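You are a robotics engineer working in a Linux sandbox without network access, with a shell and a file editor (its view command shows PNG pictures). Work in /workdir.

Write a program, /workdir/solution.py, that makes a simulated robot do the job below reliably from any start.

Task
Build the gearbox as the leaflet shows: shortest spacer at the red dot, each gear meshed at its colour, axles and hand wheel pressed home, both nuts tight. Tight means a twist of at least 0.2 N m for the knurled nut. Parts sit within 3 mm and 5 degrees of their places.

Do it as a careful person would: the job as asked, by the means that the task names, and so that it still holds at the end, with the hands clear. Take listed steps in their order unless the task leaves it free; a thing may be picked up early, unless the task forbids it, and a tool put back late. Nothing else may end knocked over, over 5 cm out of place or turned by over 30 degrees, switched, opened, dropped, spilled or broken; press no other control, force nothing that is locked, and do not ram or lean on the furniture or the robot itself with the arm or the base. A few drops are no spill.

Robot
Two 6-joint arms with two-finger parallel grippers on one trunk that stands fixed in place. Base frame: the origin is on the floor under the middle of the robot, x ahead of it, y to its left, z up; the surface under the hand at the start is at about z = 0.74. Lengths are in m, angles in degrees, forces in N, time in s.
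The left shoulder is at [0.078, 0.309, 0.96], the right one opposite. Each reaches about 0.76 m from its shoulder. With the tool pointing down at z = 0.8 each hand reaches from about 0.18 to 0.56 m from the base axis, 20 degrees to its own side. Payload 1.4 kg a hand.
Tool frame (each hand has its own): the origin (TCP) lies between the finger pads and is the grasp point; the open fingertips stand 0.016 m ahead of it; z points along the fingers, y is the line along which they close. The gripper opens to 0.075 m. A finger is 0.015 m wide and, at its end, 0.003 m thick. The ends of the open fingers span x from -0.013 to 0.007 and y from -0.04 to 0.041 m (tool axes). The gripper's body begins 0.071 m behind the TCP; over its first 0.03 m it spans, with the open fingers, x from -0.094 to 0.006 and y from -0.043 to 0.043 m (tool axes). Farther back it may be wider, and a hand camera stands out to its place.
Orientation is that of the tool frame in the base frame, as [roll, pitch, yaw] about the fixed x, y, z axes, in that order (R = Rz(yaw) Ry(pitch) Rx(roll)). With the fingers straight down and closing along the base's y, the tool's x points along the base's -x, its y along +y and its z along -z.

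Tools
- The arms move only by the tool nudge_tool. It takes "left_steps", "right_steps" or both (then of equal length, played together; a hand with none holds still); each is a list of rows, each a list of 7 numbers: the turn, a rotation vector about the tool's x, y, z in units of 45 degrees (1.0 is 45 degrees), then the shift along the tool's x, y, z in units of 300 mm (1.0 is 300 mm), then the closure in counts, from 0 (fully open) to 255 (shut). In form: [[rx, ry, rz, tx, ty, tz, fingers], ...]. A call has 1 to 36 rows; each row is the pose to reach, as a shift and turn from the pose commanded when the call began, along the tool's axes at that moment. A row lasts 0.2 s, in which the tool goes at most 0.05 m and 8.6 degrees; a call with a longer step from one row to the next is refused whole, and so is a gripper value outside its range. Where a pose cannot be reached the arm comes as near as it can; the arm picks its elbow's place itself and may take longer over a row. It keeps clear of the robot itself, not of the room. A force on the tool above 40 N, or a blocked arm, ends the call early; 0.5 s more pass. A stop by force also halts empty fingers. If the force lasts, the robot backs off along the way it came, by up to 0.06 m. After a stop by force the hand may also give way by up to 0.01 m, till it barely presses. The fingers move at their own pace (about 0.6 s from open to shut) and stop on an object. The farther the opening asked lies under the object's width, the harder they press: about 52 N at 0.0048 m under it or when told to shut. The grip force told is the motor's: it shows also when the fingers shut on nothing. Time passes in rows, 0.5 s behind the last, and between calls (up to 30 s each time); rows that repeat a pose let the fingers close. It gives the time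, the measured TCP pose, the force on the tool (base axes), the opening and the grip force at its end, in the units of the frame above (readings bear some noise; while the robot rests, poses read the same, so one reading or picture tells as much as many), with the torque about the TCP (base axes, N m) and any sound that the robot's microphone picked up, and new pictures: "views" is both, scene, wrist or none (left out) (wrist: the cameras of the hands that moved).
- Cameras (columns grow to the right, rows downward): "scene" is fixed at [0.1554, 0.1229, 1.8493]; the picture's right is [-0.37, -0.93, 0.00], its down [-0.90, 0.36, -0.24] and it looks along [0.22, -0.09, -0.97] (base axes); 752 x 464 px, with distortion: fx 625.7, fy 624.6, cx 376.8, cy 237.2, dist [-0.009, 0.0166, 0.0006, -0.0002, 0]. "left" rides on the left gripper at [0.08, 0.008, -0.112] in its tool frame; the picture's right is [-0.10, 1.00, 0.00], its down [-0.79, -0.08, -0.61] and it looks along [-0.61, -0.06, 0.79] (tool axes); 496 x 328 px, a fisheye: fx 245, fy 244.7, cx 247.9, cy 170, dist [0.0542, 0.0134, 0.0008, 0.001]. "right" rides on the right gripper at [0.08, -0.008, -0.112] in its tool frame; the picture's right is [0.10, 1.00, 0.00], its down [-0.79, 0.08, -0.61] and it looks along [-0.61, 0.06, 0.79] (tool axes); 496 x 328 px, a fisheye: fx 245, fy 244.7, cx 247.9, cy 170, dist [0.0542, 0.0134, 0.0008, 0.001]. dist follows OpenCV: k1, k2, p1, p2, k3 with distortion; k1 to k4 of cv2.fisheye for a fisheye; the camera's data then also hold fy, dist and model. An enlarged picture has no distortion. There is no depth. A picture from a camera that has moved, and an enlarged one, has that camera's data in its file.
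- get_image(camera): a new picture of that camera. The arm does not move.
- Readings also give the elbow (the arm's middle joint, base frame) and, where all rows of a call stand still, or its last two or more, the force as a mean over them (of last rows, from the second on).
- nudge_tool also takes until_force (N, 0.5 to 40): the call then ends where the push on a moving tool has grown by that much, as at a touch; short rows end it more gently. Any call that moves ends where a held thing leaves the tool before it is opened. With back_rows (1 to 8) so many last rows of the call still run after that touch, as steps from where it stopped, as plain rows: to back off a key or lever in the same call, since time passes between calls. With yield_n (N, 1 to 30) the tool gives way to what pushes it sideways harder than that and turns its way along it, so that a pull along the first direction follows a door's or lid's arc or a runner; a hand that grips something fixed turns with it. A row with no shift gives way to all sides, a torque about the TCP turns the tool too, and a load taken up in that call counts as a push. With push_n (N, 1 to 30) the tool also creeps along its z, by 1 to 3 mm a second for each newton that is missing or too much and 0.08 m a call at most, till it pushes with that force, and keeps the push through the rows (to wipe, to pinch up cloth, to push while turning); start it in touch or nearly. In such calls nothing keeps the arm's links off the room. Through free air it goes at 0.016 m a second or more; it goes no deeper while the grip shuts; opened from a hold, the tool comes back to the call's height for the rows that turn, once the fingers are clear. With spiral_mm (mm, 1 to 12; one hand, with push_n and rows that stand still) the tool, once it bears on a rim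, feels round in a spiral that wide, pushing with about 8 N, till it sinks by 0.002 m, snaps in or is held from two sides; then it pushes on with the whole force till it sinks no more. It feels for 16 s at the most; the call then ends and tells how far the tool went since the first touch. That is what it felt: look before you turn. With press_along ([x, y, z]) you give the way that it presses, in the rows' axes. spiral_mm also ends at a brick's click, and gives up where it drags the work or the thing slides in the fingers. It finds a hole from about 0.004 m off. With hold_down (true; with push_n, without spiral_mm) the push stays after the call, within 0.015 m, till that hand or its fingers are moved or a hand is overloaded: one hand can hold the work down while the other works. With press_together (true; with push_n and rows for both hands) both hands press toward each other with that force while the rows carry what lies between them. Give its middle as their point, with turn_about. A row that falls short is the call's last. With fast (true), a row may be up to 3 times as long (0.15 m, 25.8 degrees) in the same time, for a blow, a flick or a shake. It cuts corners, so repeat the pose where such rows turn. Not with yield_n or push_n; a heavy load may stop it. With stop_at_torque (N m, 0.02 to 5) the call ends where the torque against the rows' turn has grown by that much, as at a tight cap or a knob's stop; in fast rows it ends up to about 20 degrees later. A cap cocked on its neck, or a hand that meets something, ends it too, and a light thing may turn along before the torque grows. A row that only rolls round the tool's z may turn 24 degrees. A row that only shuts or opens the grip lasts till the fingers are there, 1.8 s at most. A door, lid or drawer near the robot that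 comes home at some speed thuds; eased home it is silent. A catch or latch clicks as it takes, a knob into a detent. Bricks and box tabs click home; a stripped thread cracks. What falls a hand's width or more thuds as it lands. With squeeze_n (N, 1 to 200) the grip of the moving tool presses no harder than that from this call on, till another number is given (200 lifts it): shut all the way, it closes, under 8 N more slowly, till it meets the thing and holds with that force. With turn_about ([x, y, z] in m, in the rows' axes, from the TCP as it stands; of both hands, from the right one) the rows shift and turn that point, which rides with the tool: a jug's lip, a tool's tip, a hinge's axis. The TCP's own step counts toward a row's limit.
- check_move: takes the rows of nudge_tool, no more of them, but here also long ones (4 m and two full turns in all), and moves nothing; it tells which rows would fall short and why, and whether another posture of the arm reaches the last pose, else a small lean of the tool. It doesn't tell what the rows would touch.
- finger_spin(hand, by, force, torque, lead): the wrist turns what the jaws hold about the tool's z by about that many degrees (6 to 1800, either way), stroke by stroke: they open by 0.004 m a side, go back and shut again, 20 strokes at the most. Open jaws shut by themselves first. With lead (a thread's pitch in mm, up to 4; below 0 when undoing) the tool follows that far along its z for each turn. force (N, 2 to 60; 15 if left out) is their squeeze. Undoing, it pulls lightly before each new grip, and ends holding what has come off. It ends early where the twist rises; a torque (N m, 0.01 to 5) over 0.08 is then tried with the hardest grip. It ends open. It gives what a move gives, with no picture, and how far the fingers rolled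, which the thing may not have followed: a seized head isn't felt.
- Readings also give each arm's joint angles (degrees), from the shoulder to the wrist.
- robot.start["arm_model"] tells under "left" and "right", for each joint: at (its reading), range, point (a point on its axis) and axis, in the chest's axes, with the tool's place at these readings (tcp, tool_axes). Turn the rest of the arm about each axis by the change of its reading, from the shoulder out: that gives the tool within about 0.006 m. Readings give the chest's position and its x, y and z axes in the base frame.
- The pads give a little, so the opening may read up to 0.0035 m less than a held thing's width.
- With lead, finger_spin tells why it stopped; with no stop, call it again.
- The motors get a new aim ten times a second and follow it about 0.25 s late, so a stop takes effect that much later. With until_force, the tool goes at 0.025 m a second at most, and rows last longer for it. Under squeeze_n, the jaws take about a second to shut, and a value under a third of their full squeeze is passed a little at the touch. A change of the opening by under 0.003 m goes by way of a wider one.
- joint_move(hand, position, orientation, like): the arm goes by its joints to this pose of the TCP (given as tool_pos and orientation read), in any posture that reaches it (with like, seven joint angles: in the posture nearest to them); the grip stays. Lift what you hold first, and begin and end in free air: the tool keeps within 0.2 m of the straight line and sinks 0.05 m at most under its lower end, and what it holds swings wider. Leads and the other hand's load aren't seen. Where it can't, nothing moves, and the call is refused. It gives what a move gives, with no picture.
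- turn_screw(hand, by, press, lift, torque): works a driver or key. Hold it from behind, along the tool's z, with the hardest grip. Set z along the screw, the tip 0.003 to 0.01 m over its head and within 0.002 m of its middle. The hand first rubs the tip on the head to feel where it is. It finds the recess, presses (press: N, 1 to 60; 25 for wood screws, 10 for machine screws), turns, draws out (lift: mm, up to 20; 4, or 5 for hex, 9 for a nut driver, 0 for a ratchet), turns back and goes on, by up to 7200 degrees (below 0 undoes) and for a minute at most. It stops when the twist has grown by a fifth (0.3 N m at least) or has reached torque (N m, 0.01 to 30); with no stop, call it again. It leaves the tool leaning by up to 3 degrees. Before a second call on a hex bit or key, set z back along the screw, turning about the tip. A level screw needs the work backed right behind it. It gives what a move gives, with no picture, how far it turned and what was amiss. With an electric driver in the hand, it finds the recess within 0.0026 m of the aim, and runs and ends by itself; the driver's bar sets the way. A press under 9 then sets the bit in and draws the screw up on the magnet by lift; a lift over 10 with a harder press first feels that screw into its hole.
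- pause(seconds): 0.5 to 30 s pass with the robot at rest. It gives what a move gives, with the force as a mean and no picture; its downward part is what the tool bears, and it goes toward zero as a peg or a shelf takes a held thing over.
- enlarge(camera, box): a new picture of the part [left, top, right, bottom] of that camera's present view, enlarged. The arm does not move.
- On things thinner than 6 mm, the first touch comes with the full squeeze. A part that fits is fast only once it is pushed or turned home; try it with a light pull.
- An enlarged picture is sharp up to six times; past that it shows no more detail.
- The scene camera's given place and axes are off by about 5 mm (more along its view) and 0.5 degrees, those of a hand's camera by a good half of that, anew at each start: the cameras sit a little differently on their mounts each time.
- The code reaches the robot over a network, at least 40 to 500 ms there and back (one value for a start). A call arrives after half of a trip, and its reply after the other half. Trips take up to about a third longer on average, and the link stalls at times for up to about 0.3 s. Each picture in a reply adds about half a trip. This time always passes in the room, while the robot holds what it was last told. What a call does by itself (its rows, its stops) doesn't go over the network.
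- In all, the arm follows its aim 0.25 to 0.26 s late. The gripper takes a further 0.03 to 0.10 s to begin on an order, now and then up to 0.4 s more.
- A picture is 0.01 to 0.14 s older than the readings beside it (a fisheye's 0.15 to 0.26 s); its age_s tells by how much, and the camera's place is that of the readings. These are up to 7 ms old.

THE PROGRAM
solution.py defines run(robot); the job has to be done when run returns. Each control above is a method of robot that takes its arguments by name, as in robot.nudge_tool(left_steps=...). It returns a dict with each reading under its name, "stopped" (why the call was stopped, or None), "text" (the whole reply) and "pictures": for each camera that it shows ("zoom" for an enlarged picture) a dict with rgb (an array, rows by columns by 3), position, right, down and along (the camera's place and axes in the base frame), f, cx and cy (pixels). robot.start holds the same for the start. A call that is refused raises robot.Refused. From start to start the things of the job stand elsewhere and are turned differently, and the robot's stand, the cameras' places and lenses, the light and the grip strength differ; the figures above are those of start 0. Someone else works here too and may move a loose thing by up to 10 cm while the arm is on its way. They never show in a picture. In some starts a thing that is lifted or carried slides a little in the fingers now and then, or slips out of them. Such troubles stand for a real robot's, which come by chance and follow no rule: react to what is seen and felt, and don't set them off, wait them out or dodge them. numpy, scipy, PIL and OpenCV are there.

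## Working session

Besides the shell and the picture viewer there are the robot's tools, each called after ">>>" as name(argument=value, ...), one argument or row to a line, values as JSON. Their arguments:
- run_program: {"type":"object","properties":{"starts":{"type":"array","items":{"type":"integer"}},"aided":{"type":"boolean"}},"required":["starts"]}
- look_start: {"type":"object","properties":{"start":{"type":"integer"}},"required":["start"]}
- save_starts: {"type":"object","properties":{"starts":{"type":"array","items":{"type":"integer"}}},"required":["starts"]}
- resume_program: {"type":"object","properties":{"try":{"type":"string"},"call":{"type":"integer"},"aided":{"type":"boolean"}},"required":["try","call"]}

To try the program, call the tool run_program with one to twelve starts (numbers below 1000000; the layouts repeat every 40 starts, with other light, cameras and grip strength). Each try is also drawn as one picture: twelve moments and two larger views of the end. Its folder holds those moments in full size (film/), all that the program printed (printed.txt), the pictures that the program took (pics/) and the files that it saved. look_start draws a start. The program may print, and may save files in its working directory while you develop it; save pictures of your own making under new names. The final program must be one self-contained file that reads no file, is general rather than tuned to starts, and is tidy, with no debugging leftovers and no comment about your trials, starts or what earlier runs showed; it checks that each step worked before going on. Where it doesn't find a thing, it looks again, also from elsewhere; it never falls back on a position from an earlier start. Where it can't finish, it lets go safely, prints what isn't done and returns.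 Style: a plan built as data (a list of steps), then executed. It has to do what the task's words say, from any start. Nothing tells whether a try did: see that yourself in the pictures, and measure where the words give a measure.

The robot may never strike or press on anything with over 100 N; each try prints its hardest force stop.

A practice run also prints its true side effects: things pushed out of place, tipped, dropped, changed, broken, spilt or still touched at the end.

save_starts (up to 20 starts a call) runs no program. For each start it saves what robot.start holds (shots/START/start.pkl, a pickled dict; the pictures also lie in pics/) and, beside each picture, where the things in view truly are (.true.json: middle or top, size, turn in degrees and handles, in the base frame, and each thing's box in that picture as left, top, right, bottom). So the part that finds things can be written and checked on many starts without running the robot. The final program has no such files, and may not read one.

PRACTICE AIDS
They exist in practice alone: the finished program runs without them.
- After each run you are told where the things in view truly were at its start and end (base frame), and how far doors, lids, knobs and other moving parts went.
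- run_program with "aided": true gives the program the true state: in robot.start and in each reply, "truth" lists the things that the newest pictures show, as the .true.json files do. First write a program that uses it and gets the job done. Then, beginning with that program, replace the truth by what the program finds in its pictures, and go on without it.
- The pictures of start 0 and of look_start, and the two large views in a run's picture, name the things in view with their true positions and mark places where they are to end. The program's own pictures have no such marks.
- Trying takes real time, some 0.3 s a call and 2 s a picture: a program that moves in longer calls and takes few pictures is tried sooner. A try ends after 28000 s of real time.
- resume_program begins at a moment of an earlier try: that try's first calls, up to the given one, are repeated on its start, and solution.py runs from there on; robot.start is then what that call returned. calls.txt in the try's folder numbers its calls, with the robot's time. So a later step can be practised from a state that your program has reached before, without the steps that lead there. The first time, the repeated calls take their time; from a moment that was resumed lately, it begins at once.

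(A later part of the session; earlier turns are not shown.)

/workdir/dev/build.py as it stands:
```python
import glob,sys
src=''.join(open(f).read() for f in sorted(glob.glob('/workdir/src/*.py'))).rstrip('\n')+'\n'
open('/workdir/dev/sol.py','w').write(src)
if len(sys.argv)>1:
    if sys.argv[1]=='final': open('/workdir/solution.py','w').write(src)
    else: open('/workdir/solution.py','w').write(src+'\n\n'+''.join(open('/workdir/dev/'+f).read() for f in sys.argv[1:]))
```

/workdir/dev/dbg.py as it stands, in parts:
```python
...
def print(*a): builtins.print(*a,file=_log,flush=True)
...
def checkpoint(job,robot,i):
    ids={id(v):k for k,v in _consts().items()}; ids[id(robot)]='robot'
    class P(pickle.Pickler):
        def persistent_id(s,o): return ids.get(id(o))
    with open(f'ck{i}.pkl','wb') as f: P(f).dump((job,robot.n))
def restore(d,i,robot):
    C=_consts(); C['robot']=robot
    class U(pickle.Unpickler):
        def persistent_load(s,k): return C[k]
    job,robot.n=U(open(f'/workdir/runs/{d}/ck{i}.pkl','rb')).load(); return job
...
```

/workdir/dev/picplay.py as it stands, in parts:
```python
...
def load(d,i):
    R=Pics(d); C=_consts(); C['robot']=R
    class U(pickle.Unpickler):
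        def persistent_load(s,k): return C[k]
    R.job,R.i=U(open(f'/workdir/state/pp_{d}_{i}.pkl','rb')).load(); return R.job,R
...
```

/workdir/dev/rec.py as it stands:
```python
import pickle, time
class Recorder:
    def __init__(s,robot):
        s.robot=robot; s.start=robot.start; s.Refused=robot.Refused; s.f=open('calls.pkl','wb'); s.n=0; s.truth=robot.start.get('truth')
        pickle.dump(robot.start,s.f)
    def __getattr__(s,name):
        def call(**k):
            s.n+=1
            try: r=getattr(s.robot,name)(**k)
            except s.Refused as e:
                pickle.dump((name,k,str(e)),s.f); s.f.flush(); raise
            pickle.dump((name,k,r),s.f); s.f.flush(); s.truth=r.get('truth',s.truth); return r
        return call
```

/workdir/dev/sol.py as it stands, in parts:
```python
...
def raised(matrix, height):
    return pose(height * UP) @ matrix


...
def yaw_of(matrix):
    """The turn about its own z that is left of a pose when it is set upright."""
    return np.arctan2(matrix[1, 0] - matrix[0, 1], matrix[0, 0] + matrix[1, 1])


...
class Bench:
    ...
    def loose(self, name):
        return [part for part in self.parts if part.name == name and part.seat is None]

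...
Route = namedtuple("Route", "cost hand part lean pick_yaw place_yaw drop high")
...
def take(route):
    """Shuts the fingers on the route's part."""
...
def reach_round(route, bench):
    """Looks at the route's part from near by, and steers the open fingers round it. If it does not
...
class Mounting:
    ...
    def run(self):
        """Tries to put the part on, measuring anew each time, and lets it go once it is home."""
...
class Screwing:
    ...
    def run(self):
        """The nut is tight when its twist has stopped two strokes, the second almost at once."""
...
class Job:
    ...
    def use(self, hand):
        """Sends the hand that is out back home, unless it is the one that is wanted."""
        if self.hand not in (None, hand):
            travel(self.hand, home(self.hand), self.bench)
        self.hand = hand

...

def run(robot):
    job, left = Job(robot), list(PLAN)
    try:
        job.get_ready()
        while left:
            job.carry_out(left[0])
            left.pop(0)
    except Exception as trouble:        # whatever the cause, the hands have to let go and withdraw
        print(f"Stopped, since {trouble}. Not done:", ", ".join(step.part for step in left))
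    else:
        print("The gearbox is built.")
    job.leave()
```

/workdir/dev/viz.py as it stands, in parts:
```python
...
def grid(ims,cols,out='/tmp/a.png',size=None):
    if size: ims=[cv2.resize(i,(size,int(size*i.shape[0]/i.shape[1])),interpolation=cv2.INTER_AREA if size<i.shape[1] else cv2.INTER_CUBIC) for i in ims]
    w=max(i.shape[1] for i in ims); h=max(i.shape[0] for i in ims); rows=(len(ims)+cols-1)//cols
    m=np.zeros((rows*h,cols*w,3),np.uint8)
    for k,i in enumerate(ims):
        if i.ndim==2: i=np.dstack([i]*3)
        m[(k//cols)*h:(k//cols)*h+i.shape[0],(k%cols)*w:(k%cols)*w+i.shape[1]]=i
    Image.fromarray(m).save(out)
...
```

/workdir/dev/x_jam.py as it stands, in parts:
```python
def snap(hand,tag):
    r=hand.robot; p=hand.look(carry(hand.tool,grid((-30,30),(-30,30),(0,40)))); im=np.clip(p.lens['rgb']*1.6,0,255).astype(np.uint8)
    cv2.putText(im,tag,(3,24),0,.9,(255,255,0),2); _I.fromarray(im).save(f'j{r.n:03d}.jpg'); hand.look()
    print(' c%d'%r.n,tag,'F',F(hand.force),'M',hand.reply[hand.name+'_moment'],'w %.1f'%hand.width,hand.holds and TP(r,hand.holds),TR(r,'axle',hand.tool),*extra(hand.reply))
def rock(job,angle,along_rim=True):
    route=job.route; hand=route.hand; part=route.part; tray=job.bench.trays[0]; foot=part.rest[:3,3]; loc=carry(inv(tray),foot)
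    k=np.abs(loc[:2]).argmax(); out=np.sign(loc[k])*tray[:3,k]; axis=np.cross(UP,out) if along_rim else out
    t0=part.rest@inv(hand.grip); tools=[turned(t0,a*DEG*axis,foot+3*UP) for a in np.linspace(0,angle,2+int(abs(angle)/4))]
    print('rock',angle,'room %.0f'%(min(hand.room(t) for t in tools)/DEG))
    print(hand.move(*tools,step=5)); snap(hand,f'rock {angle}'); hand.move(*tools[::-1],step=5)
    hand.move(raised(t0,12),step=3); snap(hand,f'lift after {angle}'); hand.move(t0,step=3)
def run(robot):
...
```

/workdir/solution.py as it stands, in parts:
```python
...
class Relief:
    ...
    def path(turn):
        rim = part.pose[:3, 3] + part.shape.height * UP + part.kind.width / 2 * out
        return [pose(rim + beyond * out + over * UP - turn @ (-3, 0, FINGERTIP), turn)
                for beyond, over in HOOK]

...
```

>>> run_program(
  starts=[73,76,77,78,79],
  aided=true,
)

```text
start 73: the program ran to its end; ended at 235 s after 119 calls; force stops 0; side effects: none; picture: runs/043_start73/film.png
truly, at the start (base frame, m): gearbox base middle [0.51, -0.016, 0.792], turned 164.0 degrees; shortest spacer middle [0.485, 0.201, 0.75], turned 82.0 degrees; red gearbox gear middle [0.446, -0.337, 0.755], turned -90.0 degrees; short spacer middle [0.476, 0.392, 0.752], turned -137.0 degrees; blue gearbox gear middle [0.521, -0.417, 0.755], turned -90.0 degrees; long spacer middle [0.561, 0.159, 0.762], turned 179.0 degrees; green gearbox gear middle [0.449, -0.142, 0.751], turned 69.0 degrees; longest spacer middle [0.549, 0.228, 0.768], turned 75.0 degrees; orange gearbox gear middle [0.521, -0.332, 0.761], turned -90.0 degrees; gearbox pillar middle [0.655, -0.504, 0.771], turned 129.0 degrees; gearbox pillar middle [0.379, -0.167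, 0.771], turned -101.0 degrees; gearbox bridge middle [0.431, 0.221, 0.759], turned -88.0 degrees; steel axle middle [0.583, 0.305, 0.788], turned -88.0 degrees; steel axle middle [0.585, 0.25, 0.788], turned -88.0 degrees; steel axle middle [0.586, 0.195, 0.788], turned -88.0 degrees; steel axle middle [0.588, 0.14, 0.788], turned -88.0 degrees
truly, at the end (base frame, m): gearbox base middle [0.51, -0.016, 0.792], turned 164.0 degrees; shortest spacer middle [0.487, 0.202, 0.75], turned 82.0 degrees; red gearbox gear middle [0.446, -0.337, 0.755], turned -90.0 degrees; short spacer middle [0.476, 0.392, 0.752], turned -137.0 degrees; blue gearbox gear middle [0.521, -0.417, 0.755], turned -90.0 degrees; long spacer middle [0.561, 0.159, 0.762], turned 179.0 degrees; green gearbox gear middle [0.449, -0.142, 0.751], turned 69.0 degrees; longest spacer middle [0.549, 0.228, 0.768], turned 75.0 degrees; orange gearbox gear middle [0.521, -0.332, 0.761], turned -90.0 degrees; gearbox pillar middle [0.655, -0.504, 0.771], turned 129.0 degrees; gearbox pillar middle [0.379, -0.167, 0.771], turned -101.0 degrees; gearbox bridge middle [0.431, 0.221, 0.759], turned -88.0 degrees; steel axle middle [0.583, 0.305, 0.788], turned -88.0 degrees; steel axle middle [0.585, 0.25, 0.788], turned -88.0 degrees; steel axle middle [0.586, 0.195, 0.788], turned -88.0 degrees; steel axle middle [0.588, 0.14, 0.788], turned -88.0 degrees

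start 76: the program ran to its end; ended at 303 s after 149 calls; force stops 0; side effects: none; picture: runs/043_start76/film.png
truly, at the start (base frame, m): gearbox base middle [0.545, -0.061, 0.792], turned -97.0 degrees; shortest spacer middle [0.521, 0.227, 0.75], turned 67.0 degrees; red gearbox gear middle [0.439, -0.306, 0.755], turned 25.0 degrees; short spacer middle [0.484, 0.36, 0.756], turned 151.0 degrees; blue gearbox gear middle [0.535, -0.428, 0.755], turned -21.0 degrees; long spacer middle [0.529, 0.095, 0.758], turned -20.0 degrees; green gearbox gear middle [0.425, -0.12, 0.751], turned -110.0 degrees; longest spacer middle [0.532, 0.294, 0.768], turned -34.0 degrees; orange gearbox gear middle [0.521, -0.332, 0.761], turned -90.0 degrees; gearbox pillar middle [0.722, -0.425, 0.771], turned -9.0 degrees; gearbox pillar middle [0.501, -0.251, 0.775], turned 91.0 degrees; gearbox bridge middle [0.416, 0.25, 0.759], turned -89.0 degrees; steel axle middle [0.569, 0.333, 0.788], turned -89.0 degrees; steel axle middle [0.57, 0.278, 0.788], turned -89.0 degrees; steel axle middle [0.571, 0.223, 0.788], turned -89.0 degrees; steel axle middle [0.572, 0.168, 0.788], turned -89.0 degrees
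truly, at the end (base frame, m): gearbox base middle [0.545, -0.061, 0.792], turned -97.0 degrees; shortest spacer middle [0.521, 0.227, 0.75], turned 67.0 degrees; red gearbox gear middle [0.439, -0.306, 0.755], turned 25.0 degrees; short spacer middle [0.484, 0.36, 0.756], turned 151.0 degrees; blue gearbox gear middle [0.535, -0.428, 0.755], turned -21.0 degrees; long spacer middle [0.529, 0.095, 0.758], turned -20.0 degrees; green gearbox gear middle [0.417, -0.531, 0.751], turned -173.0 degrees; longest spacer middle [0.532, 0.294, 0.768], turned -34.0 degrees; orange gearbox gear middle [0.521, -0.332, 0.761], turned -90.0 degrees; gearbox pillar middle [0.722, -0.425, 0.771], turned -9.0 degrees; gearbox pillar middle [0.501, -0.251, 0.775], turned 91.0 degrees; gearbox bridge middle [0.545, -0.061, 0.765], turned -97.0 degrees; steel axle middle [0.569, 0.333, 0.788], turned -89.0 degrees; steel axle middle [0.57, 0.278, 0.788], turned -89.0 degrees; steel axle middle [0.571, 0.223, 0.788], turned -89.0 degrees; steel axle middle [0.572, 0.168, 0.788], turned -89.0 degrees

start 77: the program ran to its end; ended at 261 s after 140 calls; force stops 0; side effects: none; picture: runs/043_start77/film.png
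truly, at the start (base frame, m): gearbox base middle [0.363, 0.038, 0.792], turned 175.0 degrees; shortest spacer middle [0.354, 0.322, 0.75], turned -91.0 degrees; red gearbox gear middle [0.296, -0.237, 0.755], turned -90.0 degrees; short spacer middle [0.395, 0.443, 0.756], turned -44.0 degrees; blue gearbox gear middle [0.371, -0.317, 0.755], turned -90.0 degrees; long spacer middle [0.437, 0.2, 0.758], turned 122.0 degrees; green gearbox gear middle [0.296, -0.157, 0.755], turned -90.0 degrees; longest spacer middle [0.349, 0.35, 0.768], turned -105.0 degrees; orange gearbox gear middle [0.371, -0.232, 0.761], turned -90.0 degrees; gearbox pillar middle [0.303, -0.394, 0.771], turned 95.0 degrees; gearbox pillar middle [0.474, -0.098, 0.771], turned -71.0 degrees; gearbox bridge middle [0.269, 0.353, 0.759], turned -91.0 degrees; steel axle middle [0.425, 0.431, 0.788], turned -91.0 degrees; steel axle middle [0.425, 0.376, 0.788], turned -91.0 degrees; steel axle middle [0.424, 0.321, 0.788], turned -91.0 degrees; steel axle middle [0.423, 0.266, 0.788], turned -91.0 degrees
truly, at the end (base frame, m): gearbox base middle [0.363, 0.038, 0.792], turned 175.0 degrees; shortest spacer middle [0.354, 0.322, 0.75], turned -91.0 degrees; red gearbox gear middle [0.296, -0.237, 0.755], turned -90.0 degrees; short spacer middle [0.395, 0.443, 0.756], turned -44.0 degrees; blue gearbox gear middle [0.371, -0.317, 0.755], turned -90.0 degrees; long spacer middle [0.437, 0.2, 0.758], turned 122.0 degrees; green gearbox gear middle [0.296, -0.157, 0.755], turned -90.0 degrees; longest spacer middle [0.349, 0.35, 0.768], turned -105.0 degrees; orange gearbox gear middle [0.371, -0.232, 0.761], turned -90.0 degrees; gearbox pillar middle [0.303, -0.394, 0.771], turned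 95.0 degrees; gearbox pillar middle [0.474, -0.098, 0.771], turned -71.0 degrees; gearbox bridge middle [0.269, 0.353, 0.759], turned -91.0 degrees; steel axle middle [0.425, 0.431, 0.788], turned -91.0 degrees; steel axle middle [0.425, 0.376, 0.788], turned -91.0 degrees; steel axle middle [0.424, 0.321, 0.788], turned -91.0 degrees; steel axle middle [0.423, 0.266, 0.788], turned -91.0 degrees

start 78: the program ran to its end; ended at 361 s after 150 calls; force stops 0; side effects: none; picture: runs/043_start78/film.png
truly, at the start (base frame, m): gearbox base middle [0.366, 0.182, 0.792], turned 179.0 degrees; shortest spacer middle [0.399, 0.361, 0.75], turned -1.0 degrees; red gearbox gear middle [0.296, -0.187, 0.755], turned -90.0 degrees; short spacer middle [0.35, 0.549, 0.752], turned 3.0 degrees; blue gearbox gear middle [0.371, -0.267, 0.755], turned -90.0 degrees; long spacer middle [0.421, 0.273, 0.762], turned -117.0 degrees; green gearbox gear middle [0.216, -0.062, 0.751], turned 40.0 degrees; longest spacer middle [0.381, 0.443, 0.768], turned 57.0 degrees; orange gearbox gear middle [0.388, -0.186, 0.761], turned 101.0 degrees; gearbox pillar middle [0.287, 0.023, 0.771], turned 102.0 degrees; gearbox pillar middle [0.377, -0.398, 0.771], turned 62.0 degrees; gearbox bridge middle [0.288, 0.382, 0.759], turned -88.0 degrees; steel axle middle [0.44, 0.467, 0.788], turned -88.0 degrees; steel axle middle [0.442, 0.412, 0.788], turned -88.0 degrees; steel axle middle [0.444, 0.357, 0.788], turned -88.0 degrees; steel axle middle [0.445, 0.302, 0.788], turned -88.0 degrees
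truly, at the end (base frame, m): gearbox base middle [0.366, 0.182, 0.792], turned 179.0 degrees; shortest spacer middle [0.399, 0.361, 0.75], turned -1.0 degrees; red gearbox gear middle [0.296, -0.187, 0.755], turned -90.0 degrees; short spacer middle [0.35, 0.549, 0.752], turned 3.0 degrees; blue gearbox gear middle [0.371, -0.267, 0.755], turned -90.0 degrees; long spacer middle [0.421, 0.273, 0.762], turned -117.0 degrees; green gearbox gear middle [0.215, -0.062, 0.751], turned 29.0 degrees; longest spacer middle [0.381, 0.443, 0.768], turned 57.0 degrees; orange gearbox gear middle [0.388, -0.186, 0.761], turned 101.0 degrees; gearbox pillar middle [0.287, 0.023, 0.771], turned 102.0 degrees; gearbox pillar middle [0.377, -0.398, 0.771], turned 62.0 degrees; gearbox bridge middle [0.288, 0.382, 0.759], turned -88.0 degrees; steel axle middle [0.44, 0.467, 0.788], turned -88.0 degrees; steel axle middle [0.442, 0.412, 0.788], turned -88.0 degrees; steel axle middle [0.444, 0.357, 0.788], turned -88.0 degrees; steel axle middle [0.445, 0.302, 0.788], turned -88.0 degrees

start 79: the program ran to its end; ended at 243 s after 144 calls; force stops 0; side effects: gearbox spacer1 is still touched; picture: runs/043_start79/film.png
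truly, at the start (base frame, m): gearbox base middle [0.436, 0.058, 0.792], turned -88.0 degrees; shortest spacer middle [0.522, 0.285, 0.75], turned 101.0 degrees; red gearbox gear middle [0.366, -0.264, 0.755], turned -79.0 degrees; short spacer middle [0.473, 0.459, 0.757], turned -45.0 degrees; blue gearbox gear middle [0.452, -0.35, 0.755], turned -85.0 degrees; long spacer middle [0.52, 0.247, 0.762], turned -142.0 degrees; green gearbox gear middle [0.329, -0.07, 0.751], turned -166.0 degrees; longest spacer middle [0.432, 0.339, 0.768], turned -162.0 degrees; orange gearbox gear middle [0.444, -0.265, 0.761], turned -85.0 degrees; gearbox pillar middle [0.611, -0.285, 0.771], turned -62.0 degrees; gearbox pillar middle [0.653, -0.396, 0.771], turned -34.0 degrees; gearbox bridge middle [0.393, 0.336, 0.759], turned -90.0 degrees; steel axle middle [0.548, 0.416, 0.788], turned -90.0 degrees; steel axle middle [0.548, 0.361, 0.788], turned -90.0 degrees; steel axle middle [0.548, 0.306, 0.788], turned -90.0 degrees; steel axle middle [0.548, 0.251, 0.788], turned -90.0 degrees
truly, at the end (base frame, m): gearbox base middle [0.436, 0.058, 0.792], turned -88.0 degrees; shortest spacer middle [0.517, 0.437, 0.75], turned 56.0 degrees; red gearbox gear middle [0.366, -0.264, 0.755], turned -79.0 degrees; short spacer middle [0.468, 0.451, 0.757], turned -52.0 degrees; blue gearbox gear middle [0.452, -0.35, 0.755], turned -85.0 degrees; long spacer middle [0.51, 0.473, 0.746], turned -27.0 degrees; green gearbox gear middle [0.329, -0.07, 0.751], turned -166.0 degrees; longest spacer middle [0.427, 0.431, 0.75], turned 169.0 degrees; orange gearbox gear middle [0.444, -0.265, 0.761], turned -85.0 degrees; gearbox pillar middle [0.611, -0.285, 0.771], turned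 -62.0 degrees; gearbox pillar middle [0.653, -0.396, 0.771], turned -34.0 degrees; gearbox bridge middle [0.391, 0.436, 0.756], turned -100.0 degrees; steel axle middle [0.537, 0.399, 0.788], turned -97.0 degrees; steel axle middle [0.53, 0.344, 0.788], turned -97.0 degrees; steel axle middle [0.523, 0.289, 0.788], turned -97.0 degrees; steel axle middle [0.516, 0.235, 0.788], turned -97.0 degrees
```

```bash
cd /workdir && export OMP_NUM_THREADS=1; for s in 73 76 77 78 79; do echo "=== $s"; grep -v weed runs/043_start$s/log.txt | cut -c1-210; done; python3 - <<'E'
import sys,glob; sys.path.insert(0,'/workdir/dev')
import viz,numpy as np
from PIL import Image
viz.grid([np.array(Image.open(f)) for f in sorted(glob.glob('/workdir/runs/043_start79/j*.jpg'))],5,size=270)
E
```

```text
=== 73
 c105 pick 12 mm spacer [487.5 201.0] left cost 1.6 lean 40 yaws 350 330 drop 0 high 0
   v0 see_loose 12 mm spacer 0.84 [1.6 0.4 0.1] [-0.0 -0.0 -0.0]
   v1 see_loose 12 mm spacer 0.92 [0.2 0.2 -0.0] [0.0 -0.0 0.0]
  width 12.7
   v2 see_grip 12 mm spacer 0.85 [-0.5 0.2 0.9] [-0.0 -0.5 0.0]
   v3 see_grip 12 mm spacer 0.85 [-0.7 0.2 0.8] [0.2 0.7 0.0]
   v4 see_grip 12 mm spacer 0.89 [-1.0 0.3 1.1] [-0.2 -1.6 -0.0]
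   v5 see_grip 12 mm spacer 0.85 [-0.7 0.2 0.7] [0.4 1.9 0.0]
   v6 see_grip 12 mm spacer 0.70 [0.2 -0.0 0.4] [0.1 -0.4 -0.0]
   v7 see_grip 12 mm spacer 0.81 [-0.9 0.3 0.7] [0.8 2.7 0.0]
   v8 see_grip 12 mm spacer 0.62 [0.3 0.0 0.4] [-0.1 -1.2 -0.0]
   v9 see_grip 12 mm spacer 0.78 [0.1 -0.0 0.2] [0.6 1.2 0.0]
   v10 see_grip 12 mm spacer 0.56 [0.7 -0.0 0.5] [0.0 -0.2 -0.0]
   v11 see_grip 12 mm spacer 0.74 [0.3 -0.1 0.0] [0.7 1.7 0.1]
FETCHED 4 112
   v12 see_grip 12 mm spacer 0.85 [0.3 -0.1 -0.1] [-0.1 -0.2 -0.0]
   v13 see_grip 12 mm spacer 0.84 [0.4 -0.1 -0.2] [0.1 0.9 -0.0]
   v14 see_grip 12 mm spacer 0.86 [-0.2 0.1 0.1] [-0.1 -1.4 -0.0]
   v15 see_grip 12 mm spacer 0.85 [0.3 -0.1 -0.2] [0.3 2.1 0.0]
   v16 see_grip 12 mm spacer 0.68 [0.2 -0.0 0.1] [-0.1 -0.0 0.0]
   v17 see_grip 12 mm spacer 0.62 [-1.9 0.5 0.9] [0.2 0.6 0.0]
   v18 see_grip 12 mm spacer 0.65 [0.2 -0.0 0.0] [-0.3 -0.4 0.0]
   v19 see_grip 12 mm spacer 0.66 [1.3 -0.4 -0.7] [1.0 1.3 0.1]
   v20 see_grip 12 mm spacer 0.57 [-0.1 -0.7 2.2] [0.1 0.6 -0.0]
   v21 see_grip 12 mm spacer 0.58 [-0.6 0.1 0.2] [0.1 0.8 -0.0]
   v22 see_grip 12 mm spacer 0.51 [0.4 -1.1 -0.9] [-0.8 -0.9 0.1]
   v23 see_grip 12 mm spacer 0.59 [-0.7 0.0 0.2] [-0.1 1.4 -0.0]
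END 119 393
=== 76
 c99 pick green gear [428.5 -119.0] right cost 1.0 lean 25 yaws 15 20 drop 0 high 0
   v0 see_loose green gear 0.93 [-0.7 2.1 -0.8] [-0.0 0.1 38.2]
   v1 see_loose green gear 0.94 [1.0 -1.1 -1.1] [-0.0 0.1 -26.5]
   v2 see_loose green gear 0.95 [0.1 -0.3 -1.8] [-0.0 0.1 -0.2]
  width 25.4
   v3 see_grip green gear 0.94 [0.2 0.0 0.7] [-0.1 0.3 -63.2]
   v4 see_grip green gear 0.92 [-0.1 0.3 0.6] [1.4 0.7 -63.2]
CK 14 112
 c114 pick bridge [416.0 252.0] left cost 1.7 lean 5 yaws -90 -90 drop 0 high 7
   v5 see_loose bridge 0.93 [2.3 -1.4 0.4] [0.2 0.0 1.2]
   v6 see_loose bridge 0.69 [2.3 -1.3 0.4] [0.2 0.0 1.2]
   v7 see_loose bridge 0.94 [-0.2 -0.7 0.4] [0.1 0.0 -0.0]
   v8 see_loose bridge 0.67 [-0.2 -0.6 0.4] [0.1 0.0 -0.0]
  width 32.7
   v9 see_grip bridge 0.93 [-0.1 0.4 -0.5] [0.0 0.2 0.1]
   v10 see_grip bridge 0.93 [-0.1 0.6 -0.6] [1.5 0.2 0.1]
   v11 see_grip bridge 0.93 [-0.1 0.2 -0.5] [-1.4 0.2 0.1]
   v12 see_grip bridge 0.93 [-0.1 0.8 -0.7] [3.0 0.2 0.1]
 c128 pick bridge [390.0 -50.0] right cost 2.8 lean 40 yaws 90 83 drop 0 high 7
   v13 see_loose bridge 0.99 [0.5 1.9 -0.8] [0.1 -0.0 -0.1]
   v14 see_loose bridge 0.70 [0.5 2.1 -0.9] [0.0 -0.1 -0.1]
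   v15 see_loose bridge 0.98 [-0.7 1.0 -1.0] [-0.0 0.1 0.2]
   v16 see_loose bridge 0.72 [-0.7 1.0 -1.0] [-0.1 0.0 0.2]
  width 32.7
   v17 see_grip bridge 0.96 [-0.0 -0.3 -0.6] [0.1 0.0 0.1]
   v18 base 1.00 [0.7 0.8 0.3] [0.0 0.1 0.0] 2
  c140 go [34.0] off [-0.2 -0.7 33.4][0.0 -0.4 -0.4] F [-4.9 -0.9 -1.1] 
  c141 go [28.0] off [-2.0 -1.2 26.8][-0.4 -0.6 -0.4] F [1.4 0.1 -0.1] 
   v19 follow_base 0.91 [0.8 -0.7 -0.2] [0.0 0.0 -0.1] 2
  c143 go [24.0] off [-1.0 -0.5 23.8][-0.3 -0.6 -0.3] F [-6.7 -1.4 -0.8] 
  c144 go [13.0] off [-0.5 -0.3 13.8][-0.2 -0.5 -0.2] F [-1.3 0.0 0.6] 
  TAP True aside [0.0 0.0] sway [0.0 0.0] h -5.2
  c145 go [-1.0] off [0.4 0.3 0.4][-0.1 -0.5 -0.1] F [-0.6 -0.2 1.4] 
  c146 go [1.5] off [0.6 -0.4 0.9][-0.1 -0.5 -0.2] F [-4.2 -0.3 -1.2] 
MOUNTED
END 149 485
=== 77
 c108 pick hand wheel [179.0 -295.5] right cost 1.5 lean -30 yaws 350 350 drop 0 high 0
   v0 see_loose hand wheel 0.93 [3.9 0.7 -0.1] [-0.0 0.0 0.0]
   v1 see_loose hand wheel 0.93 [0.5 -0.0 -0.2] [-0.0 0.0 0.0]
  width 42.7
   v2 see_grip hand wheel 0.88 [-1.1 0.3 0.5] [-0.0 -0.2 -0.0]
   v3 see_grip hand wheel 0.88 [-1.0 0.3 0.3] [0.0 0.1 -0.0]
   v4 see_grip hand wheel 0.84 [-1.1 0.2 0.6] [-0.1 -0.3 -0.0]
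   v5 see_grip hand wheel 0.86 [-1.0 0.3 0.2] [0.1 0.2 0.0]
   v6 see_grip hand wheel 0.82 [-1.1 0.3 0.9] [-0.0 -0.7 -0.0]
   v7 see_grip hand wheel 0.88 [-1.0 0.3 0.2] [0.2 0.2 0.0]
   v8 see_grip hand wheel 0.77 [-1.2 0.1 1.5] [-0.4 -0.2 0.0]
   v9 see_grip hand wheel 0.84 [-0.9 0.3 0.1] [0.3 0.3 0.0]
 c122 pick hand wheel [240.0 -50.0] left cost 0.0 lean 0 yaws 300 310 drop 0 high 0
   v10 see_loose hand wheel 0.74 [0.1 -1.1 -0.6] [0.0 0.0 0.0]
   v11 see_loose hand wheel 0.77 [-0.7 -0.2 -1.4] [0.1 0.0 0.0]
   v12 see_loose hand wheel 0.82 [0.4 -0.5 -0.7] [-0.0 -0.0 -0.0]
  width 41.8
   v13 see_grip hand wheel 0.85 [0.3 -0.7 0.2] [0.0 -0.0 -0.0]
   v14 see_grip hand wheel 0.87 [0.2 -0.5 0.2] [1.2 0.7 -0.0]
   v15 see_grip hand wheel 0.85 [0.4 -0.8 0.3] [-1.2 -0.7 0.0]
   v16 see_grip hand wheel 0.83 [0.1 -0.4 0.1] [2.4 1.4 -0.0]
   v17 see_grip hand wheel 0.85 [0.5 -1.0 0.3] [-2.5 -1.4 0.0]
   v18 see_grip hand wheel 0.70 [0.3 -0.7 -0.5] [1.8 0.5 0.0]
   v19 see_grip hand wheel 0.57 [0.2 -0.5 1.1] [-2.1 -1.2 -0.0]
   v20 see_grip hand wheel 0.50 [0.7 -1.0 -1.3] [1.5 0.3 0.0]
   v21 see_grip hand wheel 0.44 [0.7 -0.4 1.5] [-1.9 0.0 0.1]
   v22 see_grip hand wheel 0.46 [0.7 -0.9 -1.4] [0.8 0.6 -0.0]
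   v23 see_grip hand wheel 0.35 [-0.1 0.4 2.1] [-1.3 -0.2 0.1]
   v24 see_grip hand wheel 0.40 [-0.4 -1.3 -1.9] [-0.4 0.1 -0.0]
FETCHED 17 132
   v25 see_grip hand wheel 0.85 [0.0 0.1 0.1] [-0.0 -0.0 0.0]
   v26 see_grip hand wheel 0.85 [-0.1 0.2 0.0] [1.2 0.7 -0.0]
   v27 see_grip hand wheel 0.85 [0.1 -0.1 0.1] [-1.2 -0.7 0.0]
   v28 see_grip hand wheel 0.80 [-0.1 0.3 -0.1] [2.3 1.2 0.0]
   v29 see_grip hand wheel 0.85 [0.2 -0.2 0.2] [-2.4 -1.5 0.0]
   v30 see_grip hand wheel 0.62 [0.1 -0.0 -0.7] [1.5 0.6 0.0]
   v31 see_grip hand wheel 0.49 [0.1 -0.4 0.6] [-0.2 -0.8 -0.0]
   v32 see_grip hand wheel 0.56 [0.6 -0.4 -1.7] [0.9 0.4 0.0]
   v33 see_grip hand wheel 0.39 [0.6 -0.1 1.0] [-1.6 -0.2 0.1]
   v34 see_grip hand wheel 0.45 [1.3 -1.2 -3.3] [0.3 0.0 0.0]
   v35 see_grip hand wheel 0.36 [0.9 0.2 1.8] [-0.4 -0.0 0.0]
   v36 see_grip hand wheel 0.38 [-0.4 -0.8 -2.3] [-0.3 0.0 -0.0]
END 140 433
=== 78
  c100 CHECK left left hand would fall short: row 2 (row 2: the arm would meet the robot's body; short by 0.113 m and 14.0 degrees; another posture of the arm reaches the last po
 c101 pick green gear [210.5 -60.0] left cost 1.1 lean 0 yaws 345 340 drop 0 high 0
   v0 see_loose green gear 0.64 [1.2 -0.8 -0.3] [-0.2 -0.0 -17.7]
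   v1 see_loose green gear 0.02 [0.3 0.3 -0.0] [-0.0 -0.0 -17.5]
   v2 see_loose green gear 0.65 [-1.2 -0.6 0.4] [-0.0 -0.0 0.0]
  width 25.5
   v3 see_grip green gear 0.55 [1.9 -0.2 -0.8] [-0.4 -0.4 -63.2]
   v4 see_grip green gear 0.55 [1.4 -0.1 -0.8] [-0.7 1.6 27.0]
   v5 see_grip green gear 0.54 [2.2 -0.2 -0.7] [-0.1 -1.3 27.0]
   v6 see_grip green gear 0.54 [1.1 -0.1 -0.9] [-1.0 3.0 27.2]
   v7 see_grip green gear 0.46 [1.7 -0.1 -0.2] [-0.4 -1.3 -0.7]
   v8 see_grip green gear 0.31 [1.5 -0.0 -0.6] [2.0 0.4 -30.9]
   v9 see_grip green gear 0.41 [1.3 -0.0 0.4] [-0.6 -1.7 -1.5]
   v10 see_grip green gear 0.26 [-0.0 0.3 -2.0] [0.6 -0.2 -13.5]
   v11 see_grip green gear 0.35 [0.4 0.2 1.5] [-0.2 -1.5 -2.5]
   v12 see_grip green gear 0.22 [-0.3 0.3 -2.4] [0.7 0.4 -13.5]
   v13 see_grip green gear 0.25 [-0.5 0.2 1.8] [6.9 -0.9 58.3]
   v14 see_grip green gear 0.19 [-1.9 0.2 -1.2] [-2.4 1.1 14.3]
   v15 see_grip green gear 0.30 [0.2 0.7 1.9] [-0.2 -0.4 -4.0]
   v16 see_grip green gear 0.19 [-1.7 -0.6 -2.7] [-5.3 0.1 30.0]
   v17 see_grip green gear 0.24 [0.0 0.1 1.6] [-1.4 -0.9 -4.1]
   v18 see_grip green gear 0.16 [-1.7 -0.8 -3.4] [2.8 0.1 -7.8]
   v19 see_grip green gear 0.22 [1.5 -1.0 5.4] [-6.6 1.0 -32.1]
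FETCHED 10 112
   v20 see_grip green gear 0.68 [0.0 -0.0 -0.0] [0.2 0.1 -0.5]
   v21 see_grip green gear 0.66 [-0.4 0.1 -0.1] [0.5 1.5 -0.3]
   v22 see_grip green gear 0.69 [0.4 -0.1 0.0] [-0.3 -1.3 -0.2]
   v23 see_grip green gear 0.67 [-0.8 0.2 -0.2] [0.9 2.9 -0.8]
   v24 see_grip green gear 0.71 [0.8 -0.2 0.1] [-0.6 -2.7 -0.2]
   v25 see_grip green gear 0.41 [-0.5 0.1 0.1] [0.0 0.6 -0.8]
   v26 see_grip green gear 0.54 [0.8 -0.2 0.0] [-0.5 -2.5 -1.2]
   v27 see_grip green gear 0.37 [-0.7 0.1 0.1] [2.7 0.1 -27.6]
   v28 see_grip green gear 0.48 [0.6 -0.1 0.0] [-0.0 -1.4 -1.0]
   v29 see_grip green gear 0.33 [-0.8 0.2 0.3] [-7.5 3.5 62.2]
   v30 see_grip green gear 0.39 [0.6 -0.1 -0.0] [-3.2 -0.1 -26.8]
   v31 see_grip green gear 0.30 [-0.9 0.3 0.8] [-10.0 3.1 61.6]
   v32 see_grip green gear 0.38 [0.1 -0.2 0.5] [-4.7 0.5 -26.8]
   v33 see_grip green gear 0.33 [-1.2 0.3 0.7] [-11.1 4.3 61.9]
   v34 see_grip green gear 0.32 [0.4 -0.3 0.5] [-0.9 -0.5 -0.4]
   v35 see_grip green gear 0.25 [-1.9 0.4 -0.6] [-1.8 0.7 10.1]
   v36 see_grip green gear 0.31 [0.2 -1.0 6.0] [-7.1 1.3 -32.2]
  c118 CHECK left left hand would fall short: row 1, 2 (row 1: the arm would meet the robot's body; short by 0.109 m and 36.0 degrees; another posture of the arm reaches the last
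 c121 pick hand wheel [205.0 -276.5] right cost 0.8 lean -20 yaws 0 0 drop 0 high 0
   v37 see_loose hand wheel 0.90 [1.0 3.3 0.8] [0.0 -0.0 -0.0]
   v38 see_loose hand wheel 0.70 [0.3 0.1 0.6] [-0.0 0.0 0.0]
  width 42.6
   v39 see_grip hand wheel 0.73 [-0.6 0.0 0.3] [-0.1 0.1 0.0]
   v40 see_grip hand wheel 0.72 [-0.9 0.0 0.3] [0.0 1.3 0.0]
   v41 see_grip hand wheel 0.70 [-0.4 0.0 0.4] [0.1 -1.3 -0.0]
   v42 see_grip hand wheel 0.66 [-1.0 -0.1 0.1] [-0.4 2.1 -0.0]
   v43 see_grip hand wheel 0.72 [-0.2 0.1 0.5] [0.1 -2.5 -0.0]
   v44 see_grip hand wheel 0.61 [-1.5 0.0 0.9] [-0.1 1.5 -0.0]
   v45 see_grip hand wheel 0.53 [0.1 0.1 -0.4] [-0.0 0.6 0.0]
   v46 see_grip hand wheel 0.56 [-1.9 -0.0 2.0] [-0.0 0.1 -0.0]
   v47 see_grip hand wheel 0.54 [0.3 0.1 -0.3] [0.1 -0.6 -0.0]
   v48 see_grip hand wheel 0.57 [-0.7 0.2 -0.6] [0.2 0.2 0.0]
   v49 see_grip hand wheel 0.54 [0.5 0.1 -0.2] [0.5 -0.5 -0.1]
   v50 see_grip hand wheel 0.54 [-0.7 0.2 -0.7] [0.1 0.2 0.0]
   v51 see_grip hand wheel 0.52 [0.7 0.1 -0.1] [0.5 -1.7 -0.1]
   v52 see_grip hand wheel 0.52 [-0.7 0.1 -0.7] [0.0 -0.0 0.0]
   v53 see_grip hand wheel 0.42 [-0.0 -0.2 2.0] [0.4 -1.2 -0.1]
   v54 see_grip hand wheel 0.53 [-0.6 0.1 -0.9] [0.1 0.1 0.0]
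   v55 see_grip hand wheel 0.39 [0.8 -0.3 0.8] [0.1 -0.1 -0.0]
 c135 pick hand wheel [330.0 10.0] left cost 0.0 lean 0 yaws 310 330 drop 0 high 0
   v56 see_loose hand wheel 0.81 [-1.3 -2.1 -0.7] [-0.0 0.0 0.0]
   v57 see_loose hand wheel 0.81 [0.6 0.5 -1.0] [-0.0 0.0 -0.0]
  width 41.6
   v58 see_grip hand wheel 0.84 [0.0 -0.1 -0.1] [0.1 0.3 -0.0]
   v59 see_grip hand wheel 0.80 [-0.1 0.0 -0.1] [1.1 1.1 -0.0]
   v60 see_grip hand wheel 0.85 [0.2 -0.3 -0.1] [-1.0 -0.6 0.0]
   v61 see_grip hand wheel 0.82 [-0.3 0.2 -0.2] [2.2 2.0 -0.0]
   v62 see_grip hand wheel 0.85 [0.3 -0.5 -0.0] [-2.1 -1.5 0.0]
   v63 see_grip hand wheel 0.60 [-0.1 0.0 -0.8] [1.7 0.5 0.1]
   v64 see_grip hand wheel 0.51 [-0.1 0.1 1.1] [-0.6 -0.2 0.0]
   v65 see_grip hand wheel 0.46 [-0.1 -0.6 -1.6] [0.4 0.3 0.0]
   v66 see_grip hand wheel 0.50 [0.3 -0.8 0.5] [-0.4 -1.2 -0.1]
   v67 see_grip hand wheel 0.38 [-0.5 0.5 -0.7] [0.7 0.4 0.0]
   v68 see_grip hand wheel 0.41 [0.4 -1.0 0.7] [-0.5 -1.5 -0.1]
   v69 see_grip hand wheel 0.40 [-0.2 -1.2 -3.0] [0.3 0.2 0.0]
FETCHED 17 142
   v70 see_grip hand wheel 0.82 [-0.0 0.0 0.0] [0.0 0.0 -0.0]
   v71 see_grip hand wheel 0.84 [-0.1 0.2 -0.1] [1.1 0.9 -0.0]
   v72 see_grip hand wheel 0.82 [0.1 -0.2 0.0] [-1.1 -0.9 0.0]
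   v73 see_grip hand wheel 0.81 [-0.3 0.3 -0.1] [2.2 1.7 -0.0]
   v74 see_grip hand wheel 0.85 [0.2 -0.3 0.2] [-2.1 -1.6 0.0]
   v75 see_grip hand wheel 0.61 [-0.1 0.1 -0.7] [1.6 0.6 0.0]
   v76 see_grip hand wheel 0.49 [-0.1 0.2 1.2] [-0.6 -0.6 0.0]
   v77 see_grip hand wheel 0.49 [-0.2 0.1 -0.9] [1.3 0.1 0.1]
   v78 see_grip hand wheel 0.45 [0.3 -0.9 0.6] [0.1 -0.8 -0.1]
   v79 see_grip hand wheel 0.48 [1.5 -0.9 -3.6] [-0.8 -0.4 -0.0]
   v80 see_grip hand wheel 0.46 [0.4 -1.1 0.7] [-0.5 -0.9 -0.0]
   v81 see_grip hand wheel 0.52 [1.3 -0.7 -3.5] [-0.6 0.1 -0.1]
   v82 see_grip hand wheel 0.34 [0.5 -1.3 0.9] [-0.5 -0.6 -0.0]
   v83 see_grip hand wheel 0.37 [0.8 0.1 -2.9] [0.3 0.3 -0.0]
   v84 see_grip hand wheel 0.31 [0.4 -1.6 1.3] [-0.3 -1.1 -0.1]
   v85 see_grip hand wheel 0.46 [1.3 -0.6 -3.9] [0.1 0.5 -0.1]
END 150 607
=== 79
[9.6 123.0 0.0] 0.0 50.0
   v0 see_loose 24 mm spacer 0.69 [0.9 0.4 1.6] [0.0 -0.1 -0.0]
   v1 see_loose 24 mm spacer 0.81 [0.4 0.6 2.2] [0.1 -0.1 0.0]
[10.9 124.1 2.2]
CK J 105
 c107 held F [0.2 0.5 1.8] M [0.03, -0.01, 0.0] w 12.6 T[473, 460, 745, 769, 0, -45.0] T[548, 416, 744, 832, 0, -90.0]
 c110 lift F [0.4 -0.6 -4.8] M [0.15, -0.02, 0.0] w 12.6 T[473, 461, 749, 773, 0, -45.0] T[548, 417, 747, 835, 1, -90.0]
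rock -20 room 18
None
 c114 rock -20 F [2.7 3.7 7.1] M [-0.99, -0.36, -0.25] w 14.3 T[475, 449, 745, 769, 3, -43.0] T[551, 408, 744, 832, 0, -89.0]
 c118 lift after -20 F [-1.8 -1.7 -5.4] M [0.53, 0.06, 0.05] w 12.6 T[475, 467, 748, 773, 3, -46.0] T[550, 423, 748, 836, 1, -91.0]
rock 20 room -17
None
 c122 rock 20 F [3.0 1.2 -3.3] M [0.57, 0.5, -0.01] w 12.9 T[486, 481, 746, 775, 16, -44.0] T[559, 448, 760, 847, 17, -91.0]
 c126 lift after 20 F [2.6 1.4 -4.4] M [0.17, 0.02, -0.08] w 12.6 T[473, 463, 749, 774, 1, -44.0] T[549, 420, 748, 836, 1, -89.0]
rock -40 room 18
None
 c130 rock -40 F [-4.7 -1.2 11.2] M [-0.79, -0.43, -0.16] w 17.5 T[475, 450, 744, 769, 5, -43.0] T[550, 408, 744, 832, 0, -88.0]
 c134 lift after -40 F [1.8 1.4 -4.3] M [0.55, 0.06, -0.03] w 12.6 T[477, 469, 745, 771, 4, -52.0] T[545, 417, 746, 834, 1, -97.0]
rock 40 room -28
  c136 SHORT left [466.5 472.3 765.0] ['<module>', 'run', 'rock', 'move'] left hand out of reach, approached as far as the arm can: row 8 (row 8: joint 4 at its end (1 is at the shoulder); short by 0.003 m and 
None
 c138 rock 40 F [2.9 1.4 -4.0] M [0.62, 0.34, 0.01] w 12.6 T[487, 482, 747, 776, 17, -51.0] T[556, 442, 762, 849, 17, -97.0] left hand out of reach, approached as far as the arm can: row 8 (row 8: joint 4 at it
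  c139 SHORT left [477.8 471.8 776.6] ['<module>', 'run', 'rock', 'move'] left hand out of reach, approached as far as the arm can: row 1 (row 1: joint 4 at its end (1 is at the shoulder); short by 0.003 m and 
 c142 lift after 40 F [-1.1 0.5 9.2] M [-0.11, -0.27, 0.18] w 12.4 T[459, 447, 744, 769, 2, -51.0] T[530, 395, 744, 832, 0, -96.0]
END 144 459
```

View /tmp/a.png

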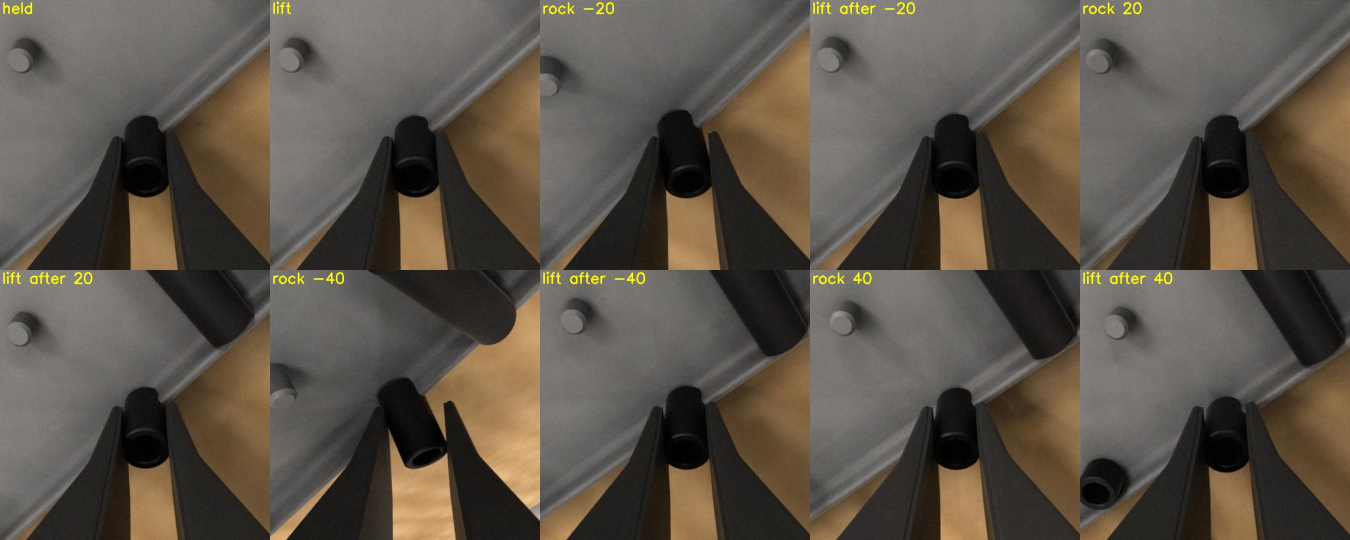

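```bash
cd /workdir && export OMP_NUM_THREADS=1; python3 - <<'E'
s=open('dev/x_jam.py').read()
s=s[:s.index('def run(robot)')].replace('raised(t0,12)','raised(t0,10)')+'''def run(robot):
    robot=Recorder(robot)
    try:
        job=restore('043_start79',0,robot); b=job.bench; hand=job.hands[0]; part=b.loose('24 mm spacer')[0]; job.use(hand)
        job.route=route=Route(0,hand,part,0,yaw_of(b.trays[0])+np.pi/2,0,0,-5)
        reach_round(route,b); part.rest=part.pose; take(route); checkpoint(job,robot,'J'); print('CK J',robot.n); snap(hand,'held')
        for a in (-15,15,-25,25,-35,35): rock(job,a,False)
    except Exception: print(traceback.format_exc())
'''
open('dev/x_jam2.py','w').write(s)
E
python3 dev/build.py rec.py dbg.py x_jam2.py; python3 - <<'E'
import sys,pickle; sys.path.insert(0,'/workdir/dev')
import sol
class U(pickle.Unpickler):
    def persistent_load(s,k): return None
    def find_class(s,m,n): return getattr(sol,n) if hasattr(sol,n) and not m.startswith('numpy') else super().find_class(m,n)
f=open('/workdir/runs/043_start79/calls.pkl','rb'); pickle.load(f)
for i in range(1,106):
    n,k,r=pickle.load(f)
    if i>94: print(i,n,list(k)[:1],end='; ')
E
sed -n 94,106p runs/043_start79/calls.txt | tr '\n' ';'
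```

```text
95 nudge_tool ['right_steps']; 96 get_image ['camera']; 97 nudge_tool ['right_steps']; 98 get_image ['camera']; 99 nudge_tool ['right_steps']; 100 check_move ['left_steps']; 101 nudge_tool ['left_steps']; 102 enlarge ['camera']; 103 nudge_tool ['left_steps']; 104 enlarge ['camera']; 105 nudge_tool ['left_steps']; 94 167.3 s get_image;95 169.8 s nudge_tool;96 169.9 s get_image;97 171.6 s nudge_tool;98 171.7 s get_image;99 174.2 s nudge_tool;100 198.8 s check_move;101 203.2 s nudge_tool;102 203.3 s enlarge;103 206.0 s nudge_tool;104 206.1 s enlarge;105 207.3 s nudge_tool;106 207.4 s enlarge;
```

>>> resume_program(
  try="043_start79",
  call=99,
  aided=true,
)

```text
start 79: the program ran to its end; ended at 231 s after 59 calls; force stops 0; side effects: gearbox spacer1 is still touched; picture: runs/044_start79/film.png
truly, at the start (base frame, m): gearbox base middle [0.436, 0.058, 0.792], turned -88.0 degrees; shortest spacer middle [0.522, 0.285, 0.75], turned 101.0 degrees; red gearbox gear middle [0.366, -0.264, 0.755], turned -79.0 degrees; short spacer middle [0.473, 0.459, 0.757], turned -45.0 degrees; blue gearbox gear middle [0.452, -0.35, 0.755], turned -85.0 degrees; long spacer middle [0.52, 0.247, 0.762], turned -142.0 degrees; green gearbox gear middle [0.329, -0.07, 0.751], turned -166.0 degrees; longest spacer middle [0.432, 0.339, 0.768], turned -162.0 degrees; orange gearbox gear middle [0.444, -0.265, 0.761], turned -85.0 degrees; gearbox pillar middle [0.611, -0.285, 0.771], turned -62.0 degrees; gearbox pillar middle [0.653, -0.396, 0.771], turned -34.0 degrees; gearbox bridge middle [0.393, 0.336, 0.759], turned -90.0 degrees; steel axle middle [0.548, 0.416, 0.788], turned -90.0 degrees; steel axle middle [0.548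, 0.361, 0.788], turned -90.0 degrees; steel axle middle [0.548, 0.306, 0.788], turned -90.0 degrees; steel axle middle [0.548, 0.251, 0.788], turned -90.0 degrees
truly, at the end (base frame, m): gearbox base middle [0.436, 0.058, 0.792], turned -88.0 degrees; shortest spacer middle [0.506, 0.277, 0.75], turned 97.0 degrees; red gearbox gear middle [0.366, -0.264, 0.755], turned -79.0 degrees; short spacer middle [0.469, 0.454, 0.757], turned -49.0 degrees; blue gearbox gear middle [0.452, -0.35, 0.755], turned -85.0 degrees; long spacer middle [0.502, 0.239, 0.762], turned -146.0 degrees; green gearbox gear middle [0.329, -0.07, 0.751], turned -166.0 degrees; longest spacer middle [0.421, 0.336, 0.768], turned -165.0 degrees; orange gearbox gear middle [0.444, -0.265, 0.761], turned -85.0 degrees; gearbox pillar middle [0.611, -0.285, 0.771], turned -62.0 degrees; gearbox pillar middle [0.653, -0.396, 0.771], turned -34.0 degrees; gearbox bridge middle [0.382, 0.336, 0.759], turned -94.0 degrees; steel axle middle [0.541, 0.406, 0.788], turned -93.0 degrees; steel axle middle [0.537, 0.351, 0.788], turned -95.0 degrees; steel axle middle [0.534, 0.296, 0.788], turned -94.0 degrees; steel axle middle [0.53, 0.241, 0.788], turned -94.0 degrees
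```

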